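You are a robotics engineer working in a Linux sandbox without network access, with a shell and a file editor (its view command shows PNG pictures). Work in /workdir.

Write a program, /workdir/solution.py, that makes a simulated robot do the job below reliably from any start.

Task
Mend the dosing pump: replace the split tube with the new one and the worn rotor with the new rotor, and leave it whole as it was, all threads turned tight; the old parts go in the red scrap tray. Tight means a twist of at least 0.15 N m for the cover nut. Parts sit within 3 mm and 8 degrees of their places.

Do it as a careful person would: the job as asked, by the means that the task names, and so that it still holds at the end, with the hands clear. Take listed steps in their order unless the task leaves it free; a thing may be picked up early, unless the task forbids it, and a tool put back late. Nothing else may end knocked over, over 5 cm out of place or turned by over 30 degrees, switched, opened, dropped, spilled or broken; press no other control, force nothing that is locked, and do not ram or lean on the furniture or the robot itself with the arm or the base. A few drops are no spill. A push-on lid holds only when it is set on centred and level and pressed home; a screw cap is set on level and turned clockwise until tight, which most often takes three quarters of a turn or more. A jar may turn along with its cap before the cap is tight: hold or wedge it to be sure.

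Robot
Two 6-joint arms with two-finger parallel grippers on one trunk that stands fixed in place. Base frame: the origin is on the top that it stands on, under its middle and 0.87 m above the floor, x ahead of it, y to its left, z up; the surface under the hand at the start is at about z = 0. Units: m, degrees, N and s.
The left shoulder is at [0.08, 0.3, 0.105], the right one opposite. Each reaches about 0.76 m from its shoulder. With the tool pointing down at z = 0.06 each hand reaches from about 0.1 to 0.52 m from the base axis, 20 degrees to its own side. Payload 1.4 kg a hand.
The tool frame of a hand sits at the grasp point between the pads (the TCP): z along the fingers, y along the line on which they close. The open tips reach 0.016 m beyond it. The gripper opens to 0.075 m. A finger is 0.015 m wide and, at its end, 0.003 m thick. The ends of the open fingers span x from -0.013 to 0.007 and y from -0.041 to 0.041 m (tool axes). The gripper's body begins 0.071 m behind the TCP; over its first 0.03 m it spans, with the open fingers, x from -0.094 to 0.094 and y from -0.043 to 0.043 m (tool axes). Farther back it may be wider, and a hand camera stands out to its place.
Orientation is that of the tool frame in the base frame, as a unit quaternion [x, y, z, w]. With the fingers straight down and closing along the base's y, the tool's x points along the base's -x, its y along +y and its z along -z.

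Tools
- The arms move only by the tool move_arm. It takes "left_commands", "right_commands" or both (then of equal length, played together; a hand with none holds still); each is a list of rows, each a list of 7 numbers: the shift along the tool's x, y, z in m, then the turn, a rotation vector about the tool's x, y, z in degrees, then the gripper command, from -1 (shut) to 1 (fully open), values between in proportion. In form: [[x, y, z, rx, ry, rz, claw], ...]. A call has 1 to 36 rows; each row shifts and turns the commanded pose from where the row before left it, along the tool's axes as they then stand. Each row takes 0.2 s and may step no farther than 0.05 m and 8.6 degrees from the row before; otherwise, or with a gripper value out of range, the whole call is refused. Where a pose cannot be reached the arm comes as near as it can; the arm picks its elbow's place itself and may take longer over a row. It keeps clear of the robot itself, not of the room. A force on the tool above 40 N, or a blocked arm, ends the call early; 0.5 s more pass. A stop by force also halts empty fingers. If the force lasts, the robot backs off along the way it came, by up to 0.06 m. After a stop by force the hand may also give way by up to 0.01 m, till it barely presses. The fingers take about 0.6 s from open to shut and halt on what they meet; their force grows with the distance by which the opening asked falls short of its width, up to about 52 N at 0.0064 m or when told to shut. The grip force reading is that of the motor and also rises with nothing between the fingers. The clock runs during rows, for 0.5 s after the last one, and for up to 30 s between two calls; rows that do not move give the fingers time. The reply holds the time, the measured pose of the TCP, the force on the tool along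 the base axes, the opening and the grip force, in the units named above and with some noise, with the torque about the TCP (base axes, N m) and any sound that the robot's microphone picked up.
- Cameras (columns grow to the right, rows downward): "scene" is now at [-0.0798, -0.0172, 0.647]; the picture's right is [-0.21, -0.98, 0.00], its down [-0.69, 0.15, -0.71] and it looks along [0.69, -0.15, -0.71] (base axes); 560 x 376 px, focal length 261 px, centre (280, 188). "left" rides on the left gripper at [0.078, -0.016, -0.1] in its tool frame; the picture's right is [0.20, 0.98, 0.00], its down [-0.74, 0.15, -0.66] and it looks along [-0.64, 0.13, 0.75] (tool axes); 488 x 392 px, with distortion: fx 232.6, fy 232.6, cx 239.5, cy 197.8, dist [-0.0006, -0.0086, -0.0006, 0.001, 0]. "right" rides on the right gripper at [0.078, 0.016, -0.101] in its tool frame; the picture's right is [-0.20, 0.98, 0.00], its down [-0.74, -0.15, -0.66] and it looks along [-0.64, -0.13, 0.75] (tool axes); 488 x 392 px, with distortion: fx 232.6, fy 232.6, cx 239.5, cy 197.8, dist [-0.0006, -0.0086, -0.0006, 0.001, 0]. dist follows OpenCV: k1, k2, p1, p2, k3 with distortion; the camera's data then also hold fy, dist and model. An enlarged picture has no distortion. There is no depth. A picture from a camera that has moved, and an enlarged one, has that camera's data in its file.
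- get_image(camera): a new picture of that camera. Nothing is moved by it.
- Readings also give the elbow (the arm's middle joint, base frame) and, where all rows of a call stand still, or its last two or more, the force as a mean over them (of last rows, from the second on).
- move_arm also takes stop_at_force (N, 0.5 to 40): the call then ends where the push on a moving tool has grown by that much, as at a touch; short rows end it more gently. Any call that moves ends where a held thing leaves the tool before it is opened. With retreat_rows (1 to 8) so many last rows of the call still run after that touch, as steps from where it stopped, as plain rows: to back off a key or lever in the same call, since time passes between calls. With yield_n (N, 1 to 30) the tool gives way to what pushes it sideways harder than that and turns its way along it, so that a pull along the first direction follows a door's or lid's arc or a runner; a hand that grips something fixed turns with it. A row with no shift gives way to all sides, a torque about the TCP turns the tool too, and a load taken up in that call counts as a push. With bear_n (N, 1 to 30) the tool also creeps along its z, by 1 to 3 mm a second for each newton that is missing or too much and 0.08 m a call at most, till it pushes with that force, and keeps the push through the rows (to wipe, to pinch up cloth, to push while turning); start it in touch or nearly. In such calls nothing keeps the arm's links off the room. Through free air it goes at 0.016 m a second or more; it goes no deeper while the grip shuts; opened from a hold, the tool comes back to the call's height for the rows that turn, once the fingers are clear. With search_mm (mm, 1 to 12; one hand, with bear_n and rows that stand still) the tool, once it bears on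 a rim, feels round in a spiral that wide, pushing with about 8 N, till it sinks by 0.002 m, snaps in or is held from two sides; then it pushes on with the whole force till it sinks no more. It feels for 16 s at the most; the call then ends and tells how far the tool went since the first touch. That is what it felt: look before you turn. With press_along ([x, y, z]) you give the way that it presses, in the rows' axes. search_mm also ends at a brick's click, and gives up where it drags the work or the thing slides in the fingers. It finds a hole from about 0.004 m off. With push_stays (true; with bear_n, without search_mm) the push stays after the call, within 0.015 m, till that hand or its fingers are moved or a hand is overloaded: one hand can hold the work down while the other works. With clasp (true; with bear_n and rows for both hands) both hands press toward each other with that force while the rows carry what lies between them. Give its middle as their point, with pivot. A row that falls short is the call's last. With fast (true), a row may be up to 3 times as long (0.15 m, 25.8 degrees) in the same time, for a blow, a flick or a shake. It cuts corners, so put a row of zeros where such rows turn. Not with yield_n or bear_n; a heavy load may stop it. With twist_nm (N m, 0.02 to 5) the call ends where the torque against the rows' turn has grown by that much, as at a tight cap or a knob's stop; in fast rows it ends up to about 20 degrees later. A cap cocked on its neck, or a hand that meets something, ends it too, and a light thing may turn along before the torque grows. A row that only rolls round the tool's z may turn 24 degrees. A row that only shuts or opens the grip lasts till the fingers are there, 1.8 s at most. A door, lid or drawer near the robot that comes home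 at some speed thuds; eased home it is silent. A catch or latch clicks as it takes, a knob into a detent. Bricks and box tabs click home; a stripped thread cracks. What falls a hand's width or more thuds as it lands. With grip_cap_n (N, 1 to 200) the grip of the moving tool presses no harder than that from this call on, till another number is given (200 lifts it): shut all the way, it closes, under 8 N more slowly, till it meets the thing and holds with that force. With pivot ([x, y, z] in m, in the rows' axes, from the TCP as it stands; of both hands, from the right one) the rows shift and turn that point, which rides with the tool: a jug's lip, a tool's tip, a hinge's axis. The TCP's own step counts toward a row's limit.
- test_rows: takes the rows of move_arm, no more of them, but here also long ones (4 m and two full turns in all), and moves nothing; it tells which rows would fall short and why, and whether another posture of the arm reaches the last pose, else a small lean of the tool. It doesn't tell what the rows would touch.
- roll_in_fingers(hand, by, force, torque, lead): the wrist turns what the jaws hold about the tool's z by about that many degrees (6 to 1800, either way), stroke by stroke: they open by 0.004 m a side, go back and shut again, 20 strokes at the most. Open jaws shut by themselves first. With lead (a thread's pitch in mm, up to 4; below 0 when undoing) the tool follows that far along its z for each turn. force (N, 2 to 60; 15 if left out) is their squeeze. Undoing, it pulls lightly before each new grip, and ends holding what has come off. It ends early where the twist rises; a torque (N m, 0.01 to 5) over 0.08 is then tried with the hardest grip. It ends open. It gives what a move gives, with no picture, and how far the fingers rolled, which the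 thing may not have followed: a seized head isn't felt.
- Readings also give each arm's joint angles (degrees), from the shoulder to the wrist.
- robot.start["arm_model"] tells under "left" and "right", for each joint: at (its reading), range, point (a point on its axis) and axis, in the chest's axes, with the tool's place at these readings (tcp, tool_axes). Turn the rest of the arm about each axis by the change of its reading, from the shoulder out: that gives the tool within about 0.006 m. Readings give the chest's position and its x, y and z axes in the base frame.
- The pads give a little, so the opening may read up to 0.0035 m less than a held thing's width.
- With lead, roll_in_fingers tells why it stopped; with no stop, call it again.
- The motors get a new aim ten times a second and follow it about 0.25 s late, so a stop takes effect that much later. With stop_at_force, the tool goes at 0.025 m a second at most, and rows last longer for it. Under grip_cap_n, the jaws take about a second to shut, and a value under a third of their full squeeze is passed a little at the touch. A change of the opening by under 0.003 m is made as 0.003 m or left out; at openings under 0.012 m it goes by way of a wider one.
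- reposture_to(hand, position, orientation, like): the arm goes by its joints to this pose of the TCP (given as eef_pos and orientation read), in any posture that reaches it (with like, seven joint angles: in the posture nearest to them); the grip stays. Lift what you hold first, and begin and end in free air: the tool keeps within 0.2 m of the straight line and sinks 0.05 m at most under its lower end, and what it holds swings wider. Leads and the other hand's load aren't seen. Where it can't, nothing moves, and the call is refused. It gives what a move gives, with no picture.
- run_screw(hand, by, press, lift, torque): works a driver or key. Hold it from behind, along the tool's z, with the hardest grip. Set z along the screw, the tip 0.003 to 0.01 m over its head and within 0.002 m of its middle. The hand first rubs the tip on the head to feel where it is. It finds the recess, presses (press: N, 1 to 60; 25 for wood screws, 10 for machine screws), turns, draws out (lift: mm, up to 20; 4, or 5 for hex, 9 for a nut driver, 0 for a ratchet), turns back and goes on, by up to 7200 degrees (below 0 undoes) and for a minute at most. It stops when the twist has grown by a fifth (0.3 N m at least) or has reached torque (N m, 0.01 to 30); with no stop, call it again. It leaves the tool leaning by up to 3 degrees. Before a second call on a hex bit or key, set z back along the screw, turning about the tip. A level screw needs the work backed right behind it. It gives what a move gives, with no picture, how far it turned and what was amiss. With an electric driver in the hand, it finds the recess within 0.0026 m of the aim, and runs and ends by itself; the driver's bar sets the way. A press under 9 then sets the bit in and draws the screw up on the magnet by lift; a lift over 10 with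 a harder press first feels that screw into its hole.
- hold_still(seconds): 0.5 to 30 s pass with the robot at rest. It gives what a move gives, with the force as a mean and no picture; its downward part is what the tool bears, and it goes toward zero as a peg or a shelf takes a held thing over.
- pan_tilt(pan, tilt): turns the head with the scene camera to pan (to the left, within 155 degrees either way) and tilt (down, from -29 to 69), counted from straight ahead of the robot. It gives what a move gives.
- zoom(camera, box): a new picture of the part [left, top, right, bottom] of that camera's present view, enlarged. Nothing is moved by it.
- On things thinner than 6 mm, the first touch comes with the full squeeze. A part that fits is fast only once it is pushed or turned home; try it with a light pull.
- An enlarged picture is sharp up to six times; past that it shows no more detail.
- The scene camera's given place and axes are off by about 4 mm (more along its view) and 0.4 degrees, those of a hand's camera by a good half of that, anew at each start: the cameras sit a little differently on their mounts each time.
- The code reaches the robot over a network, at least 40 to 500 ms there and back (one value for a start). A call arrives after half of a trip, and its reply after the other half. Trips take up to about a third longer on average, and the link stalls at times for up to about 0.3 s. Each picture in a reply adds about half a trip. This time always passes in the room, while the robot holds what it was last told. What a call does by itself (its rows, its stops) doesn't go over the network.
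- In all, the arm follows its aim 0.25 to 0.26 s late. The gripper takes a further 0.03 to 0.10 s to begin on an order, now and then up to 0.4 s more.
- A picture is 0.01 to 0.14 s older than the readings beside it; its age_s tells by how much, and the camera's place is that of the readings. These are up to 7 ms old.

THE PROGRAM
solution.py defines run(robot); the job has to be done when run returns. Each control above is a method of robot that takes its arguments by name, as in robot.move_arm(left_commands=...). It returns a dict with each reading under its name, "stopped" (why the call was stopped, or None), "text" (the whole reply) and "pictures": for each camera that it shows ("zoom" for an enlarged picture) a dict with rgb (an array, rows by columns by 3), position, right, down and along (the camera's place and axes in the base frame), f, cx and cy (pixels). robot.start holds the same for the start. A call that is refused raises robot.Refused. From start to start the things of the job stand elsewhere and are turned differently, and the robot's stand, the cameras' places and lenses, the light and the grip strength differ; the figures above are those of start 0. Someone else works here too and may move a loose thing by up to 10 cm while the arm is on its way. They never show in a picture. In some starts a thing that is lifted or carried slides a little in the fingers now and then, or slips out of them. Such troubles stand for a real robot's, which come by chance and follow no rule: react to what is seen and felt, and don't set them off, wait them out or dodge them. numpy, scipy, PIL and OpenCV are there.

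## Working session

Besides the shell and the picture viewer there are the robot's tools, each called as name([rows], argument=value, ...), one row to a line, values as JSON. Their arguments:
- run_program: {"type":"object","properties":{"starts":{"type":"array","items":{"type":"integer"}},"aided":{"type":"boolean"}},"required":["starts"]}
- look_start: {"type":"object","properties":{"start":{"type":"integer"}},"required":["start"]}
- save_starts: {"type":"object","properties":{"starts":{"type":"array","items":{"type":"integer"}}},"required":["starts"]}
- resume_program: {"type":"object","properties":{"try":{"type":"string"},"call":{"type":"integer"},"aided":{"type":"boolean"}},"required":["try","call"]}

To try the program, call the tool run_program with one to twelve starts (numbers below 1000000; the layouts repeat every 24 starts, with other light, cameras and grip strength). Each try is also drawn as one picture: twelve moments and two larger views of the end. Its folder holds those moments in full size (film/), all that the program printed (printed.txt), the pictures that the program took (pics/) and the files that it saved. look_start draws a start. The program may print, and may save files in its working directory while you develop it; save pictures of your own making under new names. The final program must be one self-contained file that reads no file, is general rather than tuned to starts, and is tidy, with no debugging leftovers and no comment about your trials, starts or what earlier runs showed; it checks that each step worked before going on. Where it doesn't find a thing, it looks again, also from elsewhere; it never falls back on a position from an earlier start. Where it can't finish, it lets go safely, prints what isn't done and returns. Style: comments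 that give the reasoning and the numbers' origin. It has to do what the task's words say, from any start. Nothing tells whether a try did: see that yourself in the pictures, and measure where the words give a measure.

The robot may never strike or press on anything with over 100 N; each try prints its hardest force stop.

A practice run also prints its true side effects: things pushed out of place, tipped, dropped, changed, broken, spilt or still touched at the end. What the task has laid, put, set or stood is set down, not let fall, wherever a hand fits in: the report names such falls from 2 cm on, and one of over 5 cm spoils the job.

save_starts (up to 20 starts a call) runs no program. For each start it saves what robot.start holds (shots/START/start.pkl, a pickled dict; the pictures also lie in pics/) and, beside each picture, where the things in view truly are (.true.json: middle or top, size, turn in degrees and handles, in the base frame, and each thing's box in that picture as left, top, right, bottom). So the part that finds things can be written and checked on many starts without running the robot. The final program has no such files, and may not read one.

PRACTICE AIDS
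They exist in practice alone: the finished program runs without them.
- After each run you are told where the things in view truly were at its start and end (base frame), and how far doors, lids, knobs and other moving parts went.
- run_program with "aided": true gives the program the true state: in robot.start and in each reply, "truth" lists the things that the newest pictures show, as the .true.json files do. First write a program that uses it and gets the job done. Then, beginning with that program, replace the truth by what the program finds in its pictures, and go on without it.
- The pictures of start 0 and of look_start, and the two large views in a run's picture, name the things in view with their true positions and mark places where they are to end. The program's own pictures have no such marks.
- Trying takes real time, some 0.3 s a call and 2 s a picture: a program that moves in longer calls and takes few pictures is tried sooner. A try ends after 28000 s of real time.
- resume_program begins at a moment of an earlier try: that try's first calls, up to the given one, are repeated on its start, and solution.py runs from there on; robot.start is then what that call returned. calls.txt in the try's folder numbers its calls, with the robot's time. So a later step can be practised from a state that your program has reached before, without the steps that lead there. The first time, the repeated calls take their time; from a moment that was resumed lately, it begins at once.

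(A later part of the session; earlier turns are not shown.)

```bash
cd /workdir; cat src/g_job.py
```

```text
# ----------------------------------------------------------------------------------------------
# The job.
# ----------------------------------------------------------------------------------------------

class Missed(Exception):
    """A step went wrong in a way that a fresh look at that thing, if one is named, and a new try can mend."""

    def __init__(self, thing=None):
        super().__init__()
        self.thing = thing


PINCH = 0.008  # the pads hold a thing this far beyond the TCP
STUD_TOP = 0.102
ABOVE_ALL = 0.12  # the whole pump is 0.109 high
LEANS = (0, 6, 12, 18, 24, 30, -8, -16)
# Points on the gripper's body and on its camera, in the tool frame.
BULK = np.array([*product((-45, 0, 45), range(-90, 91, 30), (-68,)), *product((60, 96), (-35, 0, 35), (-80, -125))]) * MM
# The reading of the twist includes about 0.1 N m of the wrist's friction, so this leaves twice the
# 0.15 N m that are asked for. From 0.65 N m on the whole pump would turn on the bench.
TIGHT = 0.45


def grasp_of(thing, facing, lean):
    """The hand's pose in the thing's frame."""
    return hand_at(np.array(thing.pinch) * MM, facing, lean) @ shift(z=-PINCH)


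class Job:
    def __init__(self, robot):
        self.robot = robot
        self.head = Eye(robot, 'scene')
        self.right, self.left = self.arms = Arm(robot, 'right'), Arm(robot, 'left')
        # The tube has 1 mm of play. It passes the top of the wall, 13 mm up, held back from it, and
        # then slides down against the wall to pass the ribs behind its bar, 8 mm up.
        by_tab = dict(pinch=(0, -51.5, 27), holds=((0, 11), (180, 11), (90, 26), (270, 26)), gates=((19, -1.3), (10, 0.2)))
        # The shaft's square begins 22 mm up.
        by_hub = dict(period=180, pinch=(0, 0, 17), holds=((0, 20), (180, 20)), gates=((27, 0),))
        self.pump = Thing('dosing pump', PUMP, 'blue', 0.25)
        self.tray = Thing('scrap tray', TRAY, 'red', 0.3, period=180)
        self.new_tube = Thing('new tube', NEW_TUBE, 'pale', 0.04, **by_tab)
        self.old_tube = Thing('split tube', OLD_TUBE, 'orange', 0.04, **by_tab)
        self.new_rotor = Thing('new rotor', NEW_ROTOR, 'orange', 0.07, **by_hub)
        self.old_rotor = Thing('worn rotor', OLD_ROTOR, 'black', 0.07, **by_hub)
        # The cover's hole meets the stud 28 mm up and its skirt the wall 13 mm up; the nut meets the stud 11 mm up.
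        self.cover = Thing('pump cover', COVER, 'blue', 0.06, pinch=(0, 0, 41.5), gates=((34, 0), (18, 0)),
                           holds=[(90 + turned, 38) for turned in sorted(range(-160, 181, 20), key=abs)])
        self.nut = Thing('cover nut', NUT, 'black', 0.05, period=10, pinch=(0, 0, 11), seat=NUT_SEAT, gates=((17, 0),),
                         holds=[(facing, 29) for facing in range(0, 360, 20)])
        self.things = (self.pump, self.tray, self.new_tube, self.old_tube, self.new_rotor, self.old_rotor, self.cover,
                       self.nut)
        self.fitted = {thing: thing.seat for thing in (self.old_tube, self.old_rotor, self.cover, self.nut)}
        self.ready = set()
        self.shunned = []  # poses of a hand at which its arm was blocked

    # Looking ----------------------------------------------------------------------------------

    def assembly(self, but=None):
        return PUMP + [solid for thing, seat in self.fitted.items() if thing is not but
                       for solid in placed(thing.solids, seat)]

    def holder(self, thing):
        return next((arm for arm in self.arms if arm.load is thing), None)

    def where(self, thing):
        arm = self.holder(thing)
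        if arm:
            return arm.hand @ arm.hold
        return self.pump.place @ self.fitted[thing] if thing in self.fitted else thing.place

    def loose(self, *but):
        """The things that lie on the bench, as far as they have been found."""
        return [thing for thing in self.things
                if thing.place is not None and thing not in (*self.fitted, *but) and not self.holder(thing)]

    def park(self, arm):
        """Beside the bench, out of the head's view and of the other arm's way."""
        facing = 40 * np.sign(arm.foot[1])
        rest = hand_at(arm.foot * (1, 1, 0) + moved(turn('z', facing), (0.26, 0, 0.16)), facing, 12)
        if apart(arm.hand, rest)[0] > 0.03:
            arm.travel(rest, ABOVE_ALL)

    def find(self, thing):
        for arm in self.arms:
            self.park(arm)
        place, share = search(self.head, thing, self.assembly() if thing is self.pump else thing.solids)
        if share < 0.5:
            raise Trouble('the %s is not to be found' % thing.name)
        thing.place = place

    def sight_pump(self, arm, reach=0.004):
        """Learn from the pump where the hand truly is."""
        place, share = arm.look(self.assembly(), self.pump.place, arm.carried(), reach, (6, 6, 6, 15, 15, 15))
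        say('pump', share, six(inverse(self.pump.place) @ place))
        if share < 0.5:
            raise Missed(self.pump)
        arm.is_at(self.pump.place @ inverse(place) @ arm.hand)

    def sight(self, arm, thing, reach=0.004):
        """Renew where a thing is for this hand."""
        if thing in self.fitted:
            return self.sight_pump(arm, reach)
        place, share = arm.look(thing.solids, thing.place, arm.carried(), reach, (2, 2, 8, 15, 15, 6))
        say('sight', thing.name, share, six(inverse(thing.place) @ place))
        if share < 0.5:
            raise Missed(thing)
        thing.place = place

    def sight_load(self, arm):
        """Renew how the thing sits in the fingers, as it may have slid."""
        self.check_load(arm)
        guess = arm.hand @ arm.hold
        place, share = arm.look(arm.load.solids, guess, [(self.assembly(), self.pump.place)], 0.004, (1, 1, 1, 2, 2, 2))
        say('load', arm.load.name, share, six(inverse(guess) @ place))
        if share > 0.45:
            arm.hold = inverse(arm.hand) @ place

    def check_seated(self, arm, thing):
        """Look at a fitted part by itself. If it isn't home, note how it sits and have it taken again."""
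        self.sight_pump(arm)
        others = [(self.assembly(thing), self.pump.place)]
        place, share = arm.look(thing.solids, self.where(thing), others, 0.004, (2, 2, 2, 2, 2, 4))
        distance, angle = apart(self.where(thing), place)
        say('seated', thing.name, share, six(inverse(self.where(thing)) @ place), truth(thing.name), truth('dosing pump'))
        if share > 0.5 and (distance > 0.003 or angle > 6):
            self.fitted[thing] = inverse(self.pump.place) @ place
            raise Missed()

    def get_ready(self, arm):
        """Clear the way for an arm; the first time, it also checks its camera and its readings."""
        self.park(self.left if arm is self.right else self.right)
        if arm in self.ready:
            return
        axis = self.pump.place[:3, 3]
        for aside in (0, 35, -35):
            arm.travel(arm.aloft(hand_at(axis, arm.bearing(axis) + aside), 0.14), 0.135)
            if arm.calibrate():
                break
        self.sight_pump(arm, 0.03)
        self.ready.add(arm)

    # Planning ---------------------------------------------------------------------------------

    def free_spots(self, thing, near):
        """Places on the bare bench with room for a thing, the best first."""
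        for arm in self.arms:
            self.park(arm)
        overview = self.head.photo(OVERVIEW, 0.03)
        bare = bare_bench(overview)
        if thing in self.loose():
            bare |= covered(overview, thing.body(), 0.012)
        for other in self.loose(thing):
            bare &= 1 - covered(overview, other.body() * (1, 1, 0), 0)
        free = cv2.distanceTransform(np.pad(bare, 1), cv2.DIST_L2, 5)[1:-1, 1:-1] * CELL
        way = np.linalg.norm(BENCH - near[:2], axis=2)
        spots = []
        for turned in range(-150, 181, 30):
            lying = turn('z', heading(self.where(thing)[:3, 0]) + turned) @ shift(*-thing.middle[:2])
            shape = np.zeros((61, 61), np.uint8)
            cv2.fillConvexPoly(shape, cv2.convexHull(np.int32(moved(lying, thing.points)[:, 1::-1] / CELL + 30.5)), 1)
            room = cv2.erode(free, shape)
            # 3 cm all round is plenty, and wider stretches are better kept for what comes later.
            cost = np.maximum(6 * (0.03 - room), 0.7 * (room - 0.03)) + abs(turned) / 3000 + way / 3
            cost[room < 0.008] = np.inf
            for _ in range(12):
                if np.isfinite(cost.min()):
                    spot = BENCH[np.unravel_index(cost.argmin(), cost.shape)]
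                    spots.append((cost.min(), shift(*spot) @ lying))
                    cost[np.linalg.norm(BENCH - spot, axis=2) < 0.04] = np.inf
        return [spot for _, spot in sorted(spots, key=lambda one: one[0])]

    def scrap_spots(self, thing):
        """Places on the scrap tray's floor, which is 4 mm up, those with most room round them first."""
        others = [moved(inverse(self.tray.place), other.body())[:, :2] for other in self.loose(thing, self.tray, self.pump)]
        spots = []
        for x, y, yaw in product((-0.03, 0, 0.03), np.arange(-0.075, 0.076, 0.015), range(0, 360, 30)):
            spot = shift(x, y, 0.004) @ turn('z', yaw) @ shift(*-thing.middle[:2])
            rim = cv2.convexHull(moved(spot, thing.points)[:, :2].astype(np.float32))
            room = (TRAY_FLOOR - np.abs(rim[:, 0])).min()
            for point in np.vstack([*others, (1, 1)])[::15]:
                room = min(room, -cv2.pointPolygonTest(rim, tuple(map(float, point)), True))
            # The rotor goes first, and to one end, which leaves room for the tube.
            if room > 0.006 and (thing is self.old_tube or abs(y) > 0.055):
                spots.append((room, self.tray.place @ spot))
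        return [spot for _, spot in sorted(spots, key=lambda one: -one[0])]

    def seats(self, thing):
        return [self.pump.place @ thing.seat @ turn('z', yaw) for yaw in range(0, 360, thing.period)]

    def headroom(self, place):
        """How far a thing has to go straight up from a place: off the stud, or over the tray's rim."""
        if np.linalg.norm((place - self.pump.place)[:2, 3]) < 0.02:
            return max(STUD_TOP + 0.006 - place[2, 3], 0.01)
        return 0.045

    def serves(self, arm, thing, place, grasp):
        """Whether an arm can take or leave a thing there with that grasp, and touch nothing else."""
        hand = place @ grasp
        points = moved(hand, BULK)
        # The hand keeps off the bench, the arm's own foot and the leaflet that stands at the far side.
        if points[:, 2].min() < 0.02 or np.linalg.norm((points - arm.foot)[:, :2], axis=1).min() < 0.075 \
                or points[:, 0].max() > 0.6:
            return False
        if any(np.all(np.less(apart(hand, other), (0.03, 10))) for other in self.shunned):
            return False
        return arm.spare(hand, shift(z=self.headroom(place)) @ hand) > 4 and all(
            other.hull.gap(moved(inverse(self.where(other)), points)).min() > 0.004
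            for other in (*self.loose(), *self.fitted) if other is not thing)

    def grasps(self, thing, place, leans):
        """Each arm, grasp and width that serve at a place: the nearer arm first, then the least lean."""
        arms = sorted(self.arms, key=lambda arm: np.linalg.norm(place[:3, 3] - arm.foot))
        ways = [(arm, grasp_of(thing, facing, lean), width * MM)
                for arm, lean, (facing, width) in product(arms, leans, thing.holds)]
        return [way for way in ways if self.serves(way[0], thing, place, way[1])]

    def plan(self, thing, ways, goals):
        """The first of these ways that serves at a goal too, and that goal; None if there is none."""
        for first in range(0, len(goals), 12):
            for way, goal in product(ways, goals[first:first + 12]):
                if self.serves(way[0], thing, goal, way[1]):
                    return *way, goal
        return None

    # Taking and leaving -----------------------------------------------------------------------

    def reach_round(self, arm, thing, grasp, width):
        """Bring the open fingers round a thing, looking again on the way down."""
        self.get_ready(arm)
        arm.grip(min(OPEN, width + 0.02))
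        over = max(self.headroom(self.where(thing)), 0.03)
        just_over = thing.points[:, 2].max() - thing.pinch[2] * MM + 0.012
        for height, reach in ((over, 0.03), (just_over, 0.004), (0, 0.004)):
            start = self.where(thing)
            hand = shift(z=height) @ start @ grasp
            if not (arm.travel(hand, ABOVE_ALL) if height == over else arm.settle(hand)):
                self.shunned.append(start @ grasp)
                raise Missed(thing)
            self.sight(arm, thing, reach)
            if apart(start, self.where(thing))[0] > reach + 0.005:  # it has been moved
                raise Missed()
        arm.settle(self.where(thing) @ grasp)

    def take(self, arm, thing, width):
        if abs(arm.grip(0) - width) > 0.004:
            raise Missed(thing)
        thing.place = self.where(thing)
        self.fitted.pop(thing, None)
        arm.load, arm.hold, arm.bite = thing, inverse(arm.hand) @ thing.place, arm.width
        arm.hold[1, 3] -= moved(arm.hold, np.array(thing.pinch) * MM)[1]  # the fingers centre what they close on
        arm.line(shift(z=self.headroom(thing.place)) @ arm.as_true(arm.aim), step=0.006)
        say('lifted', thing.name, arm.lag(), arm.width, truth(thing.name))
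        self.check_load(arm)

    def check_load(self, arm):
        if arm.width < arm.bite - 0.004:
            thing, arm.load = arm.load, None
            say('LOST', thing.name, truth(thing.name))
            raise Missed(thing)

    def let_go(self, arm):
        """Ease the push, open just enough to clear the thing, and rise."""
        arm.line(shift(z=arm.lag() - 0.002) @ arm.as_true(arm.aim))
        thing, arm.load = arm.load, None
        thing.place = arm.hand @ arm.hold
        arm.grip(min(OPEN, arm.bite + 0.016))
        arm.line(shift(z=max(self.headroom(thing.place), 0.03)) @ arm.hand, step=0.01)

    def carry(self, arm, place):
        arrived = arm.travel(place @ inverse(arm.hold), STUD_TOP + 0.01)
        self.check_load(arm)
        if not arrived:
            self.shunned.append(shift(z=-self.headroom(place)) @ place @ inverse(arm.hold))
            raise Missed()

    def set_down(self, arm, goal, base=None):
        """Lower the load by feel; base is the thing that it goes into, which gets a last look."""
        thing = arm.load
        self.carry(arm, shift(z=0.045) @ goal)
        self.sight_load(arm)
        if base:
            within = inverse(base.place) @ goal
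            self.sight(arm, base, 0.025)
            goal = base.place @ within
        arm.settle(shift(z=0.012) @ goal @ inverse(arm.hold), 0.0015)
        for depth in np.arange(0, 0.025, 0.006):
            arm.line(shift(z=-depth) @ goal @ inverse(arm.hold), step=0.004)
            if arm.lag() > 0.005:
                break
        self.check_load(arm)
        self.let_go(arm)
        self.sight(arm, thing, 0.008)
        say('set', thing.name, six(inverse(goal) @ thing.place), truth(thing.name))

    # Fitting parts ----------------------------------------------------------------------------

    def over_seat(self, arm, seat, height):
        return self.pump.place @ shift(z=height) @ seat @ inverse(arm.hold)

    def off_seat(self, arm, seat):
        return inverse(self.pump.place @ seat) @ arm.hand @ arm.hold

    def line_up(self, arm, seat, height):
        """Look at the pump and the load, and correct, until there is little left to correct."""
        for reach in (0.012, 0.004, 0.004, 0.004):
            self.sight_pump(arm, reach)
            self.sight_load(arm)
            off = self.off_seat(arm, seat)
            say('line up', height, six(off))
            arm.settle(self.over_seat(arm, seat, height), 0.5 * MM)
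            if np.hypot(*off[:2, 3]) < 0.0015 and apart(off, np.eye(4))[1] < 1:
                break

    def sink(self, arm, seat, height):
        """Ease the load down to a height above its seat. True if it got there.

        Each step aims 4 mm lower, about 3 N for these soft arms, and adds sideways what the last one
        missed. While the load is caught, the aim winds outward in a spiral of up to 2.4 mm.
        """
        trim, caught = np.zeros(2), 0
        level = self.off_seat(arm, seat)[2, 3]
        while caught < 36:
            aside = 0.4 * MM * np.sqrt(caught) * np.array([np.cos(caught * 0.8), np.sin(caught * 0.8)])
            target = self.over_seat(arm, shift(*aside) @ seat, max(level - 0.004, height - 0.002) - caught * 0.1 * MM)
            arm.line(shift(*trim) @ target)
            self.check_load(arm)
            trim = np.clip(trim + (target - arm.hand)[:2, 3], -0.005, 0.005)
            now = self.off_seat(arm, seat)[2, 3]
            say('  sink', caught, six(self.off_seat(arm, seat)), trim * 1000, arm.force)
            if now < height + 0.002:
                say('sunk', height, caught)
                return True
            level, caught = (now, 0) if now < level - 0.001 else (level, caught + 1)
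        say('CAUGHT', height, level)
        return False

    def lower_in(self, arm, seat, end=0.0):
        """From above the stud through each gate down to end, above the seat. True if it got there."""
        thing = arm.load
        over = self.headroom(self.pump.place @ seat)
        self.carry(arm, self.pump.place @ shift(z=over) @ seat)
        if over > thing.gates[0, 0] + 0.01:
            self.line_up(arm, seat, over)
            arm.line(self.over_seat(arm, seat, thing.gates[0, 0]), step=0.005)
        for (gate, back), below in zip(thing.gates, [*thing.gates[1:, 0], end]):
            self.line_up(arm, shift(y=back) @ seat, gate)
            if not self.sink(arm, shift(y=back) @ seat, below):
                return False
        return True

    def insert(self, arm, goal):
        thing, seat = arm.load, inverse(self.pump.place) @ goal
        if not self.lower_in(arm, seat):
            raise Missed()
        arm.line(shift(z=-0.008) @ arm.as_true(arm.aim), step=0.004)  # press it home with about 7 N
        self.let_go(arm)
        self.fitted[thing] = seat
        self.check_seated(arm, thing)

    # The nut ----------------------------------------------------------------------------------

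    def on_nut(self, facing, lean, height):
        return self.pump.place @ NUT_SEAT @ shift(z=height) @ grasp_of(self.nut, facing, lean)

    def stroke(self, arm):
        """The lean, and the first and last heading, of the longest anticlockwise turn that the wrist allows.

        The nut stands up to 7 mm above its seat while it turns, and is tried by a pull at the last heading.
        """
        ahead = arm.bearing(self.pump.place[:3, 3]) - heading(self.pump.place[:3, 0])
        options = []
        for lean in range(0, 26, 4):
            back, on = (list(takewhile(lambda facing: arm.spare(self.on_nut(facing, lean, height)) > 2,
                                       ahead + side * np.arange(4, 113, 8))) for side, height in ((-1, 0.008), (1, 0.017)))
            options.append((lean, min(back, default=ahead), max(on, default=ahead)))
        return max(options, key=lambda option: option[2] - option[1] - 1.6 * option[0])

    def nut_height(self):
        return self.fitted[self.nut][2, 3] - NUT_SEAT[2, 3]

    def facing(self, arm, lean, first, last):
        """The hand's present heading on the nut, counted like those of the stroke."""
        middle = (first + last) / 2
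        return middle + wrap(heading((inverse(self.pump.place) @ arm.hand)[:3, 1]) - 90 - middle)

    def arc(self, arm, stroke, end, step):
        """Steps round the nut from the present heading to end."""
        start = self.facing(arm, *stroke)
        return [arm.as_read(self.on_nut(facing, stroke[0], self.nut_height()))
                for facing in np.linspace(start, end, int(abs(end - start) / step) + 2)[1:]]

    def turned_nut(self, degrees):
        """Keep count of how high the nut stands: its thread rises 1 mm in a turn."""
        self.fitted[self.nut] = NUT_SEAT @ shift(z=np.clip(self.nut_height() + degrees / 360 * MM, 0, 0.007))

    def reach_nut(self, arm):
        self.get_ready(arm)
        lean, first, last = stroke = self.stroke(arm)
        say('stroke', lean, last - first)
        self.reach_round(arm, self.nut, grasp_of(self.nut, (first + last) / 2, lean), 0.029)
        return stroke

    def grip_nut(self, arm, stroke, facing, look):
        """Open, go round to a heading and shut there. The pump creeps a little, so look at times."""
        arm.play([0.044, *self.arc(arm, stroke, facing, 20)], fast=True)
        if look:
            self.sight_pump(arm)
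        arm.settle(self.on_nut(facing, stroke[0], self.nut_height()), 0.0012)
        if abs(arm.grip(0) - 0.029) > 0.004:
            raise Missed(self.pump)

    def comes_off(self, arm):
        """Try the nut by aiming 10 mm higher, which the soft arm turns into a pull of 7 N at most.

        The arm's give can look like a rise, so a likely one is pulled farther and measured against the pump.
        """
        level, start = arm.reading[2, 3], shift(z=arm.lag()) @ arm.aim
        arm.play([shift(z=0.005) @ start, shift(z=0.01) @ start])
        say('pull', arm.reading[2, 3] - level, arm.width, truth('cover nut'), truth('dosing pump'))
        if arm.reading[2, 3] - level > 0.0035:
            arm.play([shift(z=0.014) @ start])
            self.sight_pump(arm)
            height = self.off_seat(arm, NUT_SEAT)[2, 3]
            say('PULLED', height, truth('cover nut'), truth('dosing pump'))
            if height > 0.0115:
                return True
        arm.play([shift(z=0.005) @ start, start])
        return False

    def unscrew(self, arm):
        lean, first, last = stroke = self.reach_nut(arm)
        arm.hold = inverse(grasp_of(self.nut, last, lean))
        for count in range(30):
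            self.grip_nut(arm, stroke, first, count % 3 == 2)
            self.turned_nut(last - first)
            arm.play(self.arc(arm, stroke, last, 16), fast=True)
            if self.comes_off(arm):
                del self.fitted[self.nut]
                arm.load, arm.bite = self.nut, 0.029
                return self.check_load(arm)
        raise Trouble('the nut does not come off')

    def start_thread(self, arm, goal):
        """Set the nut on the stud, 6 mm above its seat, and turn it under a light push until it holds."""
        lean, first, last = self.stroke(arm)
        seats = [NUT_SEAT @ turn('z', facing - heading(inverse(arm.hold)[:3, 1]) + 90)
                 for facing in np.arange(last, first - 1, -8)]
        if not self.lower_in(arm, seats[0], 0.006):
            raise Missed()
        arm.line(self.over_seat(arm, seats[0], 0.001))
        arm.play([arm.as_read(self.over_seat(arm, seat, 0.001)) for seat in seats[1:]], twist_nm=TIGHT)
        self.check_load(arm)
        if self.comes_off(arm):
            raise Missed()
        self.let_go(arm)
        self.fitted[self.nut] = NUT_SEAT @ shift(z=0.006)

    def turn_in(self, arm, stroke):
        """One clockwise stroke. Where it meets resistance it goes on by 3 degrees at a time, reading
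        the twist at rest, since a stop on torque can come from friction too. True once the nut is tight."""
        lean, first, last = stroke
        self.turned_nut(first - last)
        while self.facing(arm, *stroke) > first + 10:
            if not arm.play(self.arc(arm, stroke, first, 8), twist_nm=0.25)['stopped']:
                break
            for step in self.arc(arm, stroke, first, 3)[:16]:
                arm.play([step])
                say('cinch', arm.twist, truth('cover nut'), truth('dosing pump'))
                if arm.twist > TIGHT:
                    return True
        return False

    def tighten(self):
        arm = self.right
        stroke = self.reach_nut(arm)
        for count in range(30):
            self.grip_nut(arm, stroke, stroke[2], count % 3 == 2)
            tight = self.turn_in(arm, stroke)
            say('tighten', count, arm.twist, arm.width, truth('cover nut'), truth('dosing pump'))
            if tight:
                self.fitted[self.nut] = NUT_SEAT
                arm.grip(0.044)
                arm.line(shift(z=0.025) @ arm.hand)
                return self.check_seated(arm, self.nut)
        raise Trouble('the nut does not get tight')

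    # The steps --------------------------------------------------------------------------------

    def move(self, thing, goals, finish, leans=LEANS):
        """Take a thing, unless it is held, to one of the places that goals() lists, and finish there."""
        for _ in range(3):
            aims, arm = goals(), self.holder(thing)
            ways = [(arm, inverse(arm.hold), arm.bite)] if arm else self.grasps(thing, self.where(thing), leans)
            plan, leave = self.plan(thing, ways, aims), finish
            if plan is None and aims:
                # The wrist can't turn that far or the arm can't reach: set it down between and take it anew.
                onward = self.grasps(thing, aims[0], leans)
                stops = [stop for stop in self.free_spots(thing, moved(self.where(thing), thing.middle))
                         if self.plan(thing, onward, [stop])]
                plan, leave = self.plan(thing, ways, stops), self.set_down
            if plan is None:
                break
            arm, grasp, width, goal = plan
            say('plan', thing.name, arm.name, round(heading(grasp[:3, 1]) - 90), round(180 - tilt(grasp)), six(goal), leave is finish)
            if arm.load is None:
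                self.reach_round(arm, thing, grasp, width)
                self.take(arm, thing, width)
            leave(arm, goal)
            if leave is finish:
                return
        raise Trouble('the %s is out of reach' % thing.name)

    def back_off(self, arm):
        """Open fingers that carry nothing, and rise straight up clear of everything."""
        if arm.load is None and arm.jaw == 0:
            arm.grip(min(OPEN, arm.width + 0.016))
        rise = STUD_TOP + 0.006 - moved(arm.hand, arm.lowest())[:, 2].min()
        if rise > 0:
            arm.line(shift(z=rise) @ arm.hand, step=0.006)

    def attempt(self, step):
        for _ in range(8):
            try:
                return step()
            except Missed as missed:
                say('MISSED', missed.thing and missed.thing.name, ' < '.join(f.name for f in __import__('traceback').extract_tb(sys.exc_info()[2])[:1:-1]), missed.thing and truth(missed.thing.name))
                for arm in self.arms:
                    self.back_off(arm)
                if missed.thing:
                    self.find(self.pump if missed.thing in self.fitted else missed.thing)
        raise Trouble('it went wrong again and again')

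    def survey(self):
        toward = np.array([*BENCH.mean((0, 1)), 0]) - self.head.camera()[:3, 3]
        self.robot.pan_tilt(pan=heading(toward), tilt=heading((np.hypot(*toward[:2]), -toward[2])))
        self.head.wide = Picture(self.robot.get_image(camera='scene')['pictures']['scene'])
        for thing in (self.pump, self.tray, self.new_tube, self.new_rotor):
            self.find(thing)

    def put_aside(self, thing):
        """The handiest place for what comes off the pump is 18 cm from it toward the right arm."""
        if thing is self.nut and thing in self.fitted:
            self.unscrew(self.right)
        if thing not in self.loose():
            self.move(thing, lambda: self.free_spots(thing, self.pump.place[:3, 3] + (0, -0.18, 0)), self.set_down)

    def scrapped(self, thing):
        within = moved(inverse(self.tray.place) @ self.where(thing), thing.points)
        return thing in self.loose() and np.all(np.abs(within[:, :2]) < TRAY_FLOOR + 0.01)

    def scrap(self, thing):
        if not self.scrapped(thing):
            self.move(thing, lambda: self.scrap_spots(thing), lambda arm, goal: self.set_down(arm, goal, self.tray))
        if not self.scrapped(thing):
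            raise Missed(thing)

    def put_in(self, thing):
        self.move(thing, lambda: self.seats(thing), self.insert)

    def put_nut_on(self):
        self.move(self.nut, lambda: self.seats(self.nut), self.start_thread, [self.stroke(self.right)[0]])

    def steps(self):
        return [('look over the bench', self.survey),
                ('take the nut off', lambda: self.put_aside(self.nut)),
                ('take the cover off', lambda: self.put_aside(self.cover)),
                ('scrap the worn rotor', lambda: self.scrap(self.old_rotor)),
                ('scrap the split tube', lambda: self.scrap(self.old_tube)),
                ('fit the new tube', lambda: self.put_in(self.new_tube)),
                ('fit the new rotor', lambda: self.put_in(self.new_rotor)),
                ('put the cover on', lambda: self.put_in(self.cover)),
                ('put the nut on', self.put_nut_on),
                ('tighten the nut', self.tighten)]
```

```bash
cd /workdir; cat src/a_geom.py src/b_solids.py src/c_models.py src/d_fit.py
```

```text
from itertools import product, takewhile

import cv2
import numpy as np
from scipy.ndimage import gaussian_filter1d
from scipy.spatial import ConvexHull
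from scipy.spatial.transform import Rotation

MM = 0.001
UP = np.array([0.0, 0.0, 1.0])


# ----------------------------------------------------------------------------------------------
# Poses are 4 x 4 matrices, lengths are metres, angles are degrees.
# ----------------------------------------------------------------------------------------------

def pose(rotation=np.eye(3), position=(0, 0, 0)):
    out = np.eye(4)
    out[:3, :3] = rotation
    out[:3, 3] = position
    return out


def shift(x=0.0, y=0.0, z=0.0):
    return pose(position=(x, y, z))


def turn(axis, degrees):
    return pose(Rotation.from_euler(axis, degrees, degrees=True).as_matrix())


def inverse(a):
    return pose(a[:3, :3].T, -a[:3, :3].T @ a[:3, 3])


def rigid(a):
    """The same pose without the rounding errors that would grow from one look to the next."""
    return pose(Rotation.from_matrix(a[:3, :3]).as_matrix(), a[:3, 3])


def moved(a, points):
    return np.asarray(points) @ a[:3, :3].T + a[:3, 3]


def unit(v):
    return v / np.maximum(np.linalg.norm(v, axis=-1, keepdims=True), 1e-12)


def wrap(degrees, period=360.0):
    return (degrees + period / 2) % period - period / 2


def heading(v):
    return float(np.degrees(np.arctan2(v[1], v[0])))


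def tilt(a):
    return float(np.degrees(np.arccos(np.clip(a[2, 2], -1, 1))))


def apart(a, b):
    """Distance and angle between two poses."""
    angle = Rotation.from_matrix(a[:3, :3].T @ b[:3, :3]).magnitude()
    return float(np.linalg.norm(a[:3, 3] - b[:3, 3])), float(np.degrees(angle))


# ----------------------------------------------------------------------------------------------
# Shapes. A thing is a list of convex solids, each of one paint, given in millimetres.
# ----------------------------------------------------------------------------------------------

class Solid:
    def __init__(self, paint, points):
        self.paint = paint
        self.points = np.asarray(points, float) * MM
        planes = ConvexHull(self.points).equations
        self.planes = planes[np.unique(planes.round(6), axis=0, return_index=True)[1]]
        self.centre = self.points.mean(0)
        self.radius = np.linalg.norm(self.points - self.centre, axis=1).max()

    def entry(self, eye, rays):
        """Which unit rays from the eye enter the solid, and how far along."""
        to = self.centre - eye
        near = np.flatnonzero(to @ to - (rays @ to) ** 2 < self.radius ** 2)
        slope = rays[near] @ self.planes[:, :3].T
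        at = -(self.planes[:, :3] @ eye + self.planes[:, 3]) / np.where(slope == 0, 1e-12, slope)
        enter = np.where(slope < 0, at, -np.inf).max(1)
        leave = np.where(slope >= 0, at, np.inf).min(1)
        hit = (enter < leave) & (enter > 0)
        return near[hit], enter[hit]

    def gap(self, points):
        """How far points lie outside the solid, at least; below zero inside it."""
        return (points @ self.planes[:, :3].T + self.planes[:, 3]).max(1)


def block(paint, x, y, z):
    return Solid(paint, list(product(x, y, z)))


def slab(paint, x, y, z, corner, bevel, arc=5):
    """A block with its upright edges rounded by corner and the rest by bevel."""
    points = []
    for quarter, (sx, sy) in enumerate(((1, 1), (0, 1), (0, 0), (1, 0))):
        middle = np.array([x[sx] - (2 * sx - 1) * corner, y[sy] - (2 * sy - 1) * corner])
        for a, b in product(np.radians(90 * quarter + np.linspace(0, 90, arc)), np.radians((0, 30, 60, 90))):
            px, py = middle + (corner - bevel * (1 - np.cos(b))) * np.array([np.cos(a), np.sin(a)])
            points += [(px, py, z[0] + bevel * (1 - np.sin(b))), (px, py, z[1] - bevel * (1 - np.sin(b)))]
    return Solid(paint, np.unique(np.round(points, 6), axis=0))


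def disc(paint, x, y, radius, z, bevel=0.0):
    return slab(paint, (x - radius, x + radius), (y - radius, y + radius), z, radius, bevel, arc=9)


def pipe(paint, path, radii):
    """Round pieces along a level path, with one radius for each of its points."""
    path = np.asarray(path, float)
    across = unit(np.cross(np.gradient(path, axis=0), UP))
    a = np.radians(np.arange(0, 360, 20))[:, None]
    rings = [p + r * (np.cos(a) * side + np.sin(a) * UP) for p, side, r in zip(path, across, radii)]
    return [Solid(paint, np.vstack(pair)) for pair in zip(rings, rings[1:])]


def horseshoe(radius, end, step):
    """A half circle on the side of +y with two straight legs down to y = end."""
    bend = [(radius * np.cos(a), radius * np.sin(a)) for a in np.radians(np.arange(0, 181, step))]
    return [(radius, end), *bend, (-radius, end)]


def placed(solids, at):
    return [Solid(s.paint, moved(at, s.points) / MM) for s in solids]


def corners(solids):
    return np.vstack([s.points for s in solids])


# ----------------------------------------------------------------------------------------------
# The pump and its parts, with sizes measured from close pictures. All of them have their origin
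# at the bottom of the pump's axis; x runs along the tube's bar and y from the bar to the bend.
# Paints named in PAINTS are told by their colour, 'hidden' only covers up what lies behind it,
# and any other paint shows as an edge of whatever colour.
# ----------------------------------------------------------------------------------------------

def housing():
    # The body's lower edge is lost in its own shadow, and a label breaks up its front.
    solids = [slab('blue', (-60, 60), (-76, 64), (8, 46), 6, 6), slab('hidden', (-60, 60), (-76, 64), (4, 14), 6, 0),
              block('hidden', (-41, 41), (-76.3, -75), (10, 36)), block('plate', (-82, 82), (-57.4, 49.2), (0, 4.5))]
    solids += [disc('bolt', x, y, 4.1, (8.2, 8.5)) for x, y in product((-71, 71), (-48, 38))]
    cuts = list(zip(horseshoe(40.6, -45, 10), horseshoe(46.7, -45, 10)))
    for near, far in zip(cuts, cuts[1:]):
        for paint, heights in (('blue', (45, 58.9)), ('crest', (58.9, 59))):
            solids.append(Solid(paint, [(x, y, z) for (x, y), z in product(near + far, heights)]))
    for x, y in (((45, 49), (-63, -46)), ((-49, -45), (-63, -46)), ((-18, 18), (-62, -58.2))):
        solids += [block('blue', x, y, (45, 53.6)), block('crest', x, y, (53.6, 53.7))]
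    # The shaft mirrors the body; only its shoulder and the thread on top of it are bright.
    shoulder = [(x * r, y * r, z) for x, y, (r, z) in product((-1, 1), (-1, 1), ((5.45, 65.5), (3.5, 68)))]
    return solids + [block('blue', (-5.45, 5.45), (-5.45, 5.45), (45, 65.5)), Solid('pale', shoulder),
                     disc('hidden', 0, 0, 3, (68, 89)), disc('pale', 0, 0, 3, (89, 101.5), 1)]


def cassette(hose):
    """The tube on its bar, with a tab to hold it by and two barbs."""
    path = [(x, y, 6) for x, y in [(33.5, -48), *horseshoe(33.5, -6, 15), (-33.5, -48)]]
    solids = [slab('pale', (-44, 44), (-57, -46), (0, 14), 1.5, 1.5),
              slab('pale', (-13, 13), (-57, -46), (10, 36), 2, 2), *pipe(hose, path, [6] * len(path))]
    for x, (ys, radii) in product((-33.5, 33.5), (((-74, -68), (3, 4.6)), ((-68, -62), (3.4, 4.6)),
                                                  ((-62, -54), (3.4, 3.4)))):
        solids += pipe('pale', [(x, y, 7) for y in ys], radii)
    return solids


def rotor(paint, rollers):
    """Two plates on a hub with a square hole, and a roller between them at either end."""
    solids = [slab(paint, (-25, 25), (-10, 10), (14, 24), 8, 0.9), slab(paint, (-25, 25), (-10, 10), (0, 3), 8, 0.9),
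              block(paint, (-7.6, 7.6), (-10, 10), (1, 20)), block('hole', (-6, 6), (-6, 6), (23.9, 24.05))]
    for x in (-17, 17):
        solids += [disc('pin', x, 0, 2.5, (23.7, 24.1)), disc(rollers, x, 0, 9, (3, 14))]
    return solids


def hood():
    """The clear cover with its blue knob; of the skirt only the two ends show as edges."""
    return [Solid('glass', [(x, y, z) for (x, y), z in product(horseshoe(51, -42, 6), (28, 31))]),
            block('glass', (48, 51), (-42, -32), (0, 29)), block('glass', (-51, -48), (-42, -32), (0, 29)),
            disc('blue', 0, 0, 19, (31, 45), 0.5), disc('hole', 0, 0, 3.6, (44.7, 45.05))]


def fingers(width, paint):
    """Both fingers in the tool frame, as two wedges each, and the gripper's body behind them."""
    solids = [block('hidden', (-30, 6), (-90, 90), (-80, -37))]
    for side in (1, -1):
        cuts = [[(x, side * (width / MM / 2 + y), z) for x in xs for y in (0, thick)]
                for xs, thick, z in (((-5.1, 6.7), 2.9, 14.8), ((-26.2, 6.5), 7.7, -12.1), ((-42, 6.8), 24.6, -53.7))]
        solids += [Solid(paint, cuts[0] + cuts[1]), Solid(paint, cuts[1] + cuts[2])]
    return solids


PUMP = housing()
NEW_TUBE, OLD_TUBE = cassette('pale'), cassette('orange')
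NEW_ROTOR, OLD_ROTOR = rotor('orange', 'pale'), rotor('worn', 'black')
COVER = hood()
NUT = [disc('black', 0, 0, 14.6, (0, 17.95), 2), disc('black top', 0, 0, 13, (17.9, 18))]
TRAY = [Solid('red', corners([slab('', (-80, 80), (-108.5, 108.5), (28, 32), 13, 1.5),
                              slab('', (-77, 77), (-106.5, 106.5), (0, 4), 6, 1.5)]) / MM)]
TRAY_FLOOR = np.array([0.075, 0.104])  # half its length and width
DECK = shift(z=0.046)
NUT_SEAT = shift(z=0.091)


# ----------------------------------------------------------------------------------------------
# Fitting a thing's outline to a picture.
# ----------------------------------------------------------------------------------------------

# Each paint has a tone, made of the logarithms of red, green and blue, that is higher in it than in
# whatever it may lie on, and the two values between which a colour comes to count as that paint.
# Differences of logarithms are ratios, which hold in shade and under any exposure.
PAINTS = {'blue': (lambda r, g, b: b - g, 0.2, 0.45),
          'orange': (lambda r, g, b: g - b, 0.25, 0.45),
          'red': (lambda r, g, b: r - g, 0.6, 0.9),
          'pale': (lambda r, g, b: np.minimum(r, g), 3.9, 4.5),
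          'black': (lambda r, g, b: -np.maximum(np.maximum(r, g), b), -4.7, -4.35)}


def ramp(value, zero, one):
    return np.clip((value - zero) / (one - zero), 0, 1)


def shade(paint, rgb):
    """A paint's tone in these colours, and from 0 to 1 how much they look like it."""
    formula, zero, one = PAINTS[paint]
    tone = formula(*np.moveaxis(np.log(rgb + 8), -1, 0))
    return tone, ramp(tone, zero, one)


class Picture:
    """An undistorted picture with its camera's place (x right, y down, z along the view)."""

    def __init__(self, data):
        self.rgb = np.asarray(data['rgb'], np.float32)
        self.f = float(data['f'])
        self.centre = np.array([data['cx'], data['cy']], float)
        self.size = np.array(self.rgb.shape[1::-1])
        u, _, vt = np.linalg.svd(np.array([data['right'], data['down'], data['along']], float).T)
        self.camera = pose(u @ vt, data['position'])
        self.blind = []  # what rides with the camera and covers part of its view

    def pixels(self, seen):
        return self.f * seen[..., :2] / np.maximum(seen[..., 2:], 0.005) + self.centre

    def rays(self, pixels):
        flat = (np.asarray(pixels, float) - self.centre) / self.f
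        return unit(np.concatenate([flat, np.ones_like(flat[..., :1])], -1))

    def colours(self, pixels):
        at = (pixels - 0.5).astype(np.float32)
        return cv2.remap(self.rgb, at[..., 0], at[..., 1], cv2.INTER_LINEAR, borderMode=cv2.BORDER_REPLICATE)

    def seen(self, things):
        """(solids, pose) pairs of the base frame as the camera has them, with what rides on it."""
        return [(solids, inverse(self.camera) @ place) for solids, place in things] + self.blind


def first_hit(things, rays):
    """Paint and distance of what each ray meets first among (solids, pose in the camera) pairs."""
    paint = np.full(len(rays), '', dtype='U12')
    depth = np.full(len(rays), np.inf)
    for solids, place in things:
        eye, turned = inverse(place)[:3, 3], rays @ place[:3, :3]
        for solid in solids:
            which, far = solid.entry(eye, turned)
            nearer = far < depth[which]
            depth[which[nearer]], paint[which[nearer]] = far[nearer], solid.paint
    return paint, depth


def outline(picture, solids, place, others=(), spacing=4.0):
    """Points of a thing at which the picture must show a paint end: their normals and that paint."""
    points, normals, paints = [np.zeros((0, 3))], [np.zeros((0, 2))], []
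    for solid in solids:
        seen = moved(place, solid.points)
        if solid.paint == 'hidden' or seen[:, 2].min() < 0.01:
            continue
        flat = picture.pixels(seen)
        ring = cv2.convexHull(flat.astype(np.float32), returnPoints=False)[:, 0]
        ahead = np.roll(ring, -1)
        sides = flat[ahead] - flat[ring]
        length = np.linalg.norm(sides, axis=1)
        ends = np.cumsum(length)
        along = np.arange(spacing / 2, ends[-1], spacing)
        side = np.searchsorted(ends, along)
        share = (1 - (ends[side] - along) / length[side])[:, None]
        points.append(solid.points[ring[side]] * (1 - share) + solid.points[ahead[side]] * share)
        normals.append(unit(sides[side, ::-1] * (1, -1)))
        paints += [solid.paint] * len(side)
    points, normals, paints = np.vstack(points), np.vstack(normals), np.array(paints, dtype='U12')
    flat = picture.pixels(moved(place, points))
    keep = np.all((flat > 4) & (flat < picture.size - 4), axis=1)
    points, normals, paints, flat = points[keep], normals[keep], paints[keep], flat[keep]
    met, depth = first_hit([(solids, place), *others], picture.rays(np.vstack([flat - 1.5 * normals,
                                                                             flat + 1.5 * normals])))
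    inside, beyond = met[:len(flat)], met[len(flat):]
    in_front = depth[len(flat):] > np.linalg.norm(moved(place, points), axis=1) - 2 * MM
    keep = (inside == paints) & (beyond != paints) & (beyond != 'hidden') & in_front
    return points[keep], normals[keep], paints[keep]


def edge_scores(picture, flat, normals, paints, reach):
    """For each whole pixel along each normal: how well a step there fits the paint, and where it is."""
    gap = 3  # blur spreads a step over up to three pixels either way
    steps = np.arange(-reach - gap, reach + gap + 1)
    along = normals[:, None, ::-1] * (1, -1)
    line = flat[:, None] + steps[None, :, None] * normals[:, None]
    rgb = sum(picture.colours(line + k * along) for k in (-1, 0, 1)) / 3
    slope = np.linalg.norm(gaussian_filter1d(rgb, 0.9, axis=1, order=1, mode='nearest'), axis=2)
    fits = np.full((len(flat), 2 * reach + 1), 0.6, np.float32)  # an edge of no known colour counts less
    for paint in set(paints) & set(PAINTS):
        rows = paints == paint
        tone, like = shade(paint, rgb[rows])
        fits[rows] = like[:, :-2 * gap] * ramp(tone[:, :-2 * gap] - tone[:, 2 * gap:], 0.05, 0.3)
    before, here, after = slope[:, gap - 1:-gap - 1], slope[:, gap:-gap], slope[:, gap + 1:-gap + 1]
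    peak = (here >= before) & (here > after)
    fine = 0.5 * (before - after) / np.minimum(before + after - 2 * here, -1e-6)
    return np.where(peak, fits * here / (here + 8), 0), np.clip(fine, -0.5, 0.5) + steps[gap:-gap]


def match(picture, solids, place, others, reach, plain=True):
    """The outline's points, their normals, and the pixel and weight of the best step near each."""
    points, normals, paints = outline(picture, solids, place, others)
    if len(points) == 0:
        return points, normals, normals, np.zeros(0)
    flat = picture.pixels(moved(place, points))
    score, offset = edge_scores(picture, flat, normals, paints, reach)
    best = np.argmax(score * np.exp(-0.5 * (offset / reach) ** 2), axis=1)
    rows = np.arange(len(points))
    weight = ramp(score[rows, best], 0.06, 0.35) * (plain | np.isin(paints, list(PAINTS)))
    return points, normals, flat + offset[rows, best, None] * normals, weight


def residuals(picture, place, points, normals, found):
    """Pixels from each point to its edge, and how they change as the thing turns and shifts."""
    seen = moved(place, points)
    miss = np.sum((found - picture.pixels(seen)) * normals, axis=1)
    push = np.c_[normals, -np.sum(normals * seen[:, :2], axis=1) / seen[:, 2]] * picture.f / seen[:, 2:]
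    push = push @ place[:3, :3]
    return miss, np.c_[np.cross(points, push), push]


def vote(picture, solids, place, others, reach, spins=(0,), nearer=(0,)):
    """Slide the outline within reach to where most of it meets fitting edges: that share and pose."""
    points, normals, paints = outline(picture, solids, place, others, spacing=6.0)
    if len(points) < 10:
        return 0.0, place
    seen = moved(place, points)
    flat, middle = picture.pixels(seen), seen.mean(0)
    span = reach * picture.f / middle[2]
    wide = int(1.7 * span) + 1
    score = edge_scores(picture, flat, normals, paints, wide)[0]
    score = gaussian_filter1d(np.minimum(score, 0.5), max(1.0, span / 16), axis=1)
    slides = np.array(list(product(np.linspace(-span, span, 25), repeat=2)))
    across = slides @ normals.T + wide + 0.5
    best = (0.0, place)
    for spin, closer in product(spins, nearer):
        about = pose(Rotation.from_rotvec(np.radians(spin) * unit(middle)).as_matrix(), closer * unit(middle))
        start = np.sum((picture.pixels(moved(about, seen)) - flat) * normals, axis=1)
        votes = score[np.arange(len(flat)), np.clip((start + across).astype(int), 0, 2 * wide)].mean(1)
        if votes.max() > best[0]:
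            best = (votes.max(), shift(*slides[votes.argmax()] * middle[2] / picture.f) @ about @ place)
    return best


def snap(picture, solids, place, guess, others, reach, prior, plain=True):
    """Pull the outline onto the edges within a reach that shrinks to four pixels or 1 mm, the models' own error."""
    pixels = picture.f / np.linalg.norm(place[:3, 3])
    span, least, share, settled = reach * pixels, max(4.0, MM * pixels), 0.0, 0
    while settled < 2:
        span = max(least, span)
        points, normals, found, weight = match(picture, solids, place, others, int(span), plain)
        if weight.sum() < 8:
            return place, 0.0
        for _ in range(5):
            back = inverse(place) @ guess
            miss, slopes = residuals(picture, place, points, normals, found)
            scale = span / 4
            trust = slopes.T * (weight / (1 + (miss / scale) ** 2) ** 2 / (2 * scale) ** 2)
            pull = trust @ miss + prior @ np.r_[Rotation.from_matrix(back[:3, :3]).as_rotvec(), back[:3, 3]]
            step = np.linalg.solve(prior + trust @ slopes, pull)
            place = place @ pose(Rotation.from_rotvec(step[:3]).as_matrix(), step[3:])
        share = float(np.mean((np.abs(miss) < 0.375 * least) * ramp(weight, 0, 0.5)))
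        settled += span == least
        span *= 0.65
    return place, share


def fit(picture, solids, guess, others=(), reach=0.012, spread=(6, 6, 6, 15, 15, 15)):
    """Refine a thing's pose from a picture, looking for edges within reach; others may cover it.

    spread tells how far the guess may be off (degrees about, and mm along, the thing's axes).
    Returns the pose and the share of its outline that lies on edges.
    """
    prior = np.diag(1 / np.r_[np.radians(spread[:3]), np.array(spread[3:]) * MM] ** 2)
    place = guess = inverse(picture.camera) @ guess
    others, steps = picture.seen(others), np.linspace(-1, 1, 5)
    while reach > 4 * MM:
        place = vote(picture, solids, place, others, reach, steps * min(6, 300 * reach), steps * reach / 2)[1]
        reach *= 0.4
    # Plain edges run side by side a few millimetres apart and can catch the wrong line, while those
    # of a known colour can't. So try with and without them, and start afresh while that still gains.
    best = snap(picture, solids, place, guess, others, 3 * MM, prior)
    for wide in (10 * MM, 6 * MM, 8 * MM):
        rough = snap(picture, solids, best[0], guess, others, wide, prior, plain=False)[0]
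        again = snap(picture, solids, rough, guess, others, 3 * MM, prior)
        gain = again[1] - best[1]
        best = max(best, again, key=lambda result: result[1])
        if gain < 0.02 and best[1] > 0.7:
            break
    return rigid(picture.camera @ best[0]), best[1]


class Eye:
    """A camera that takes enlarged pictures of places in the base frame."""

    def __init__(self, robot, name):
        self.robot, self.name = robot, name
        self.wide = Picture(robot.start['pictures'][name])

    def camera(self):
        return self.wide.camera

    def photo(self, points, margin):
        seen = moved(inverse(self.camera()), points)
        flat = self.wide.pixels(seen)
        pad = self.wide.f * margin / np.median(np.linalg.norm(seen, axis=1))
        low = np.clip(flat.min(0) - pad, 0, self.wide.size - 40)
        high = np.clip(flat.max(0) + pad, low + 40, self.wide.size)
        reply = self.robot.zoom(camera=self.name, box=[int(v) for v in (*low, *high)])
        picture = Picture(reply['pictures']['zoom'])
        picture.camera = self.camera()
        return picture
```

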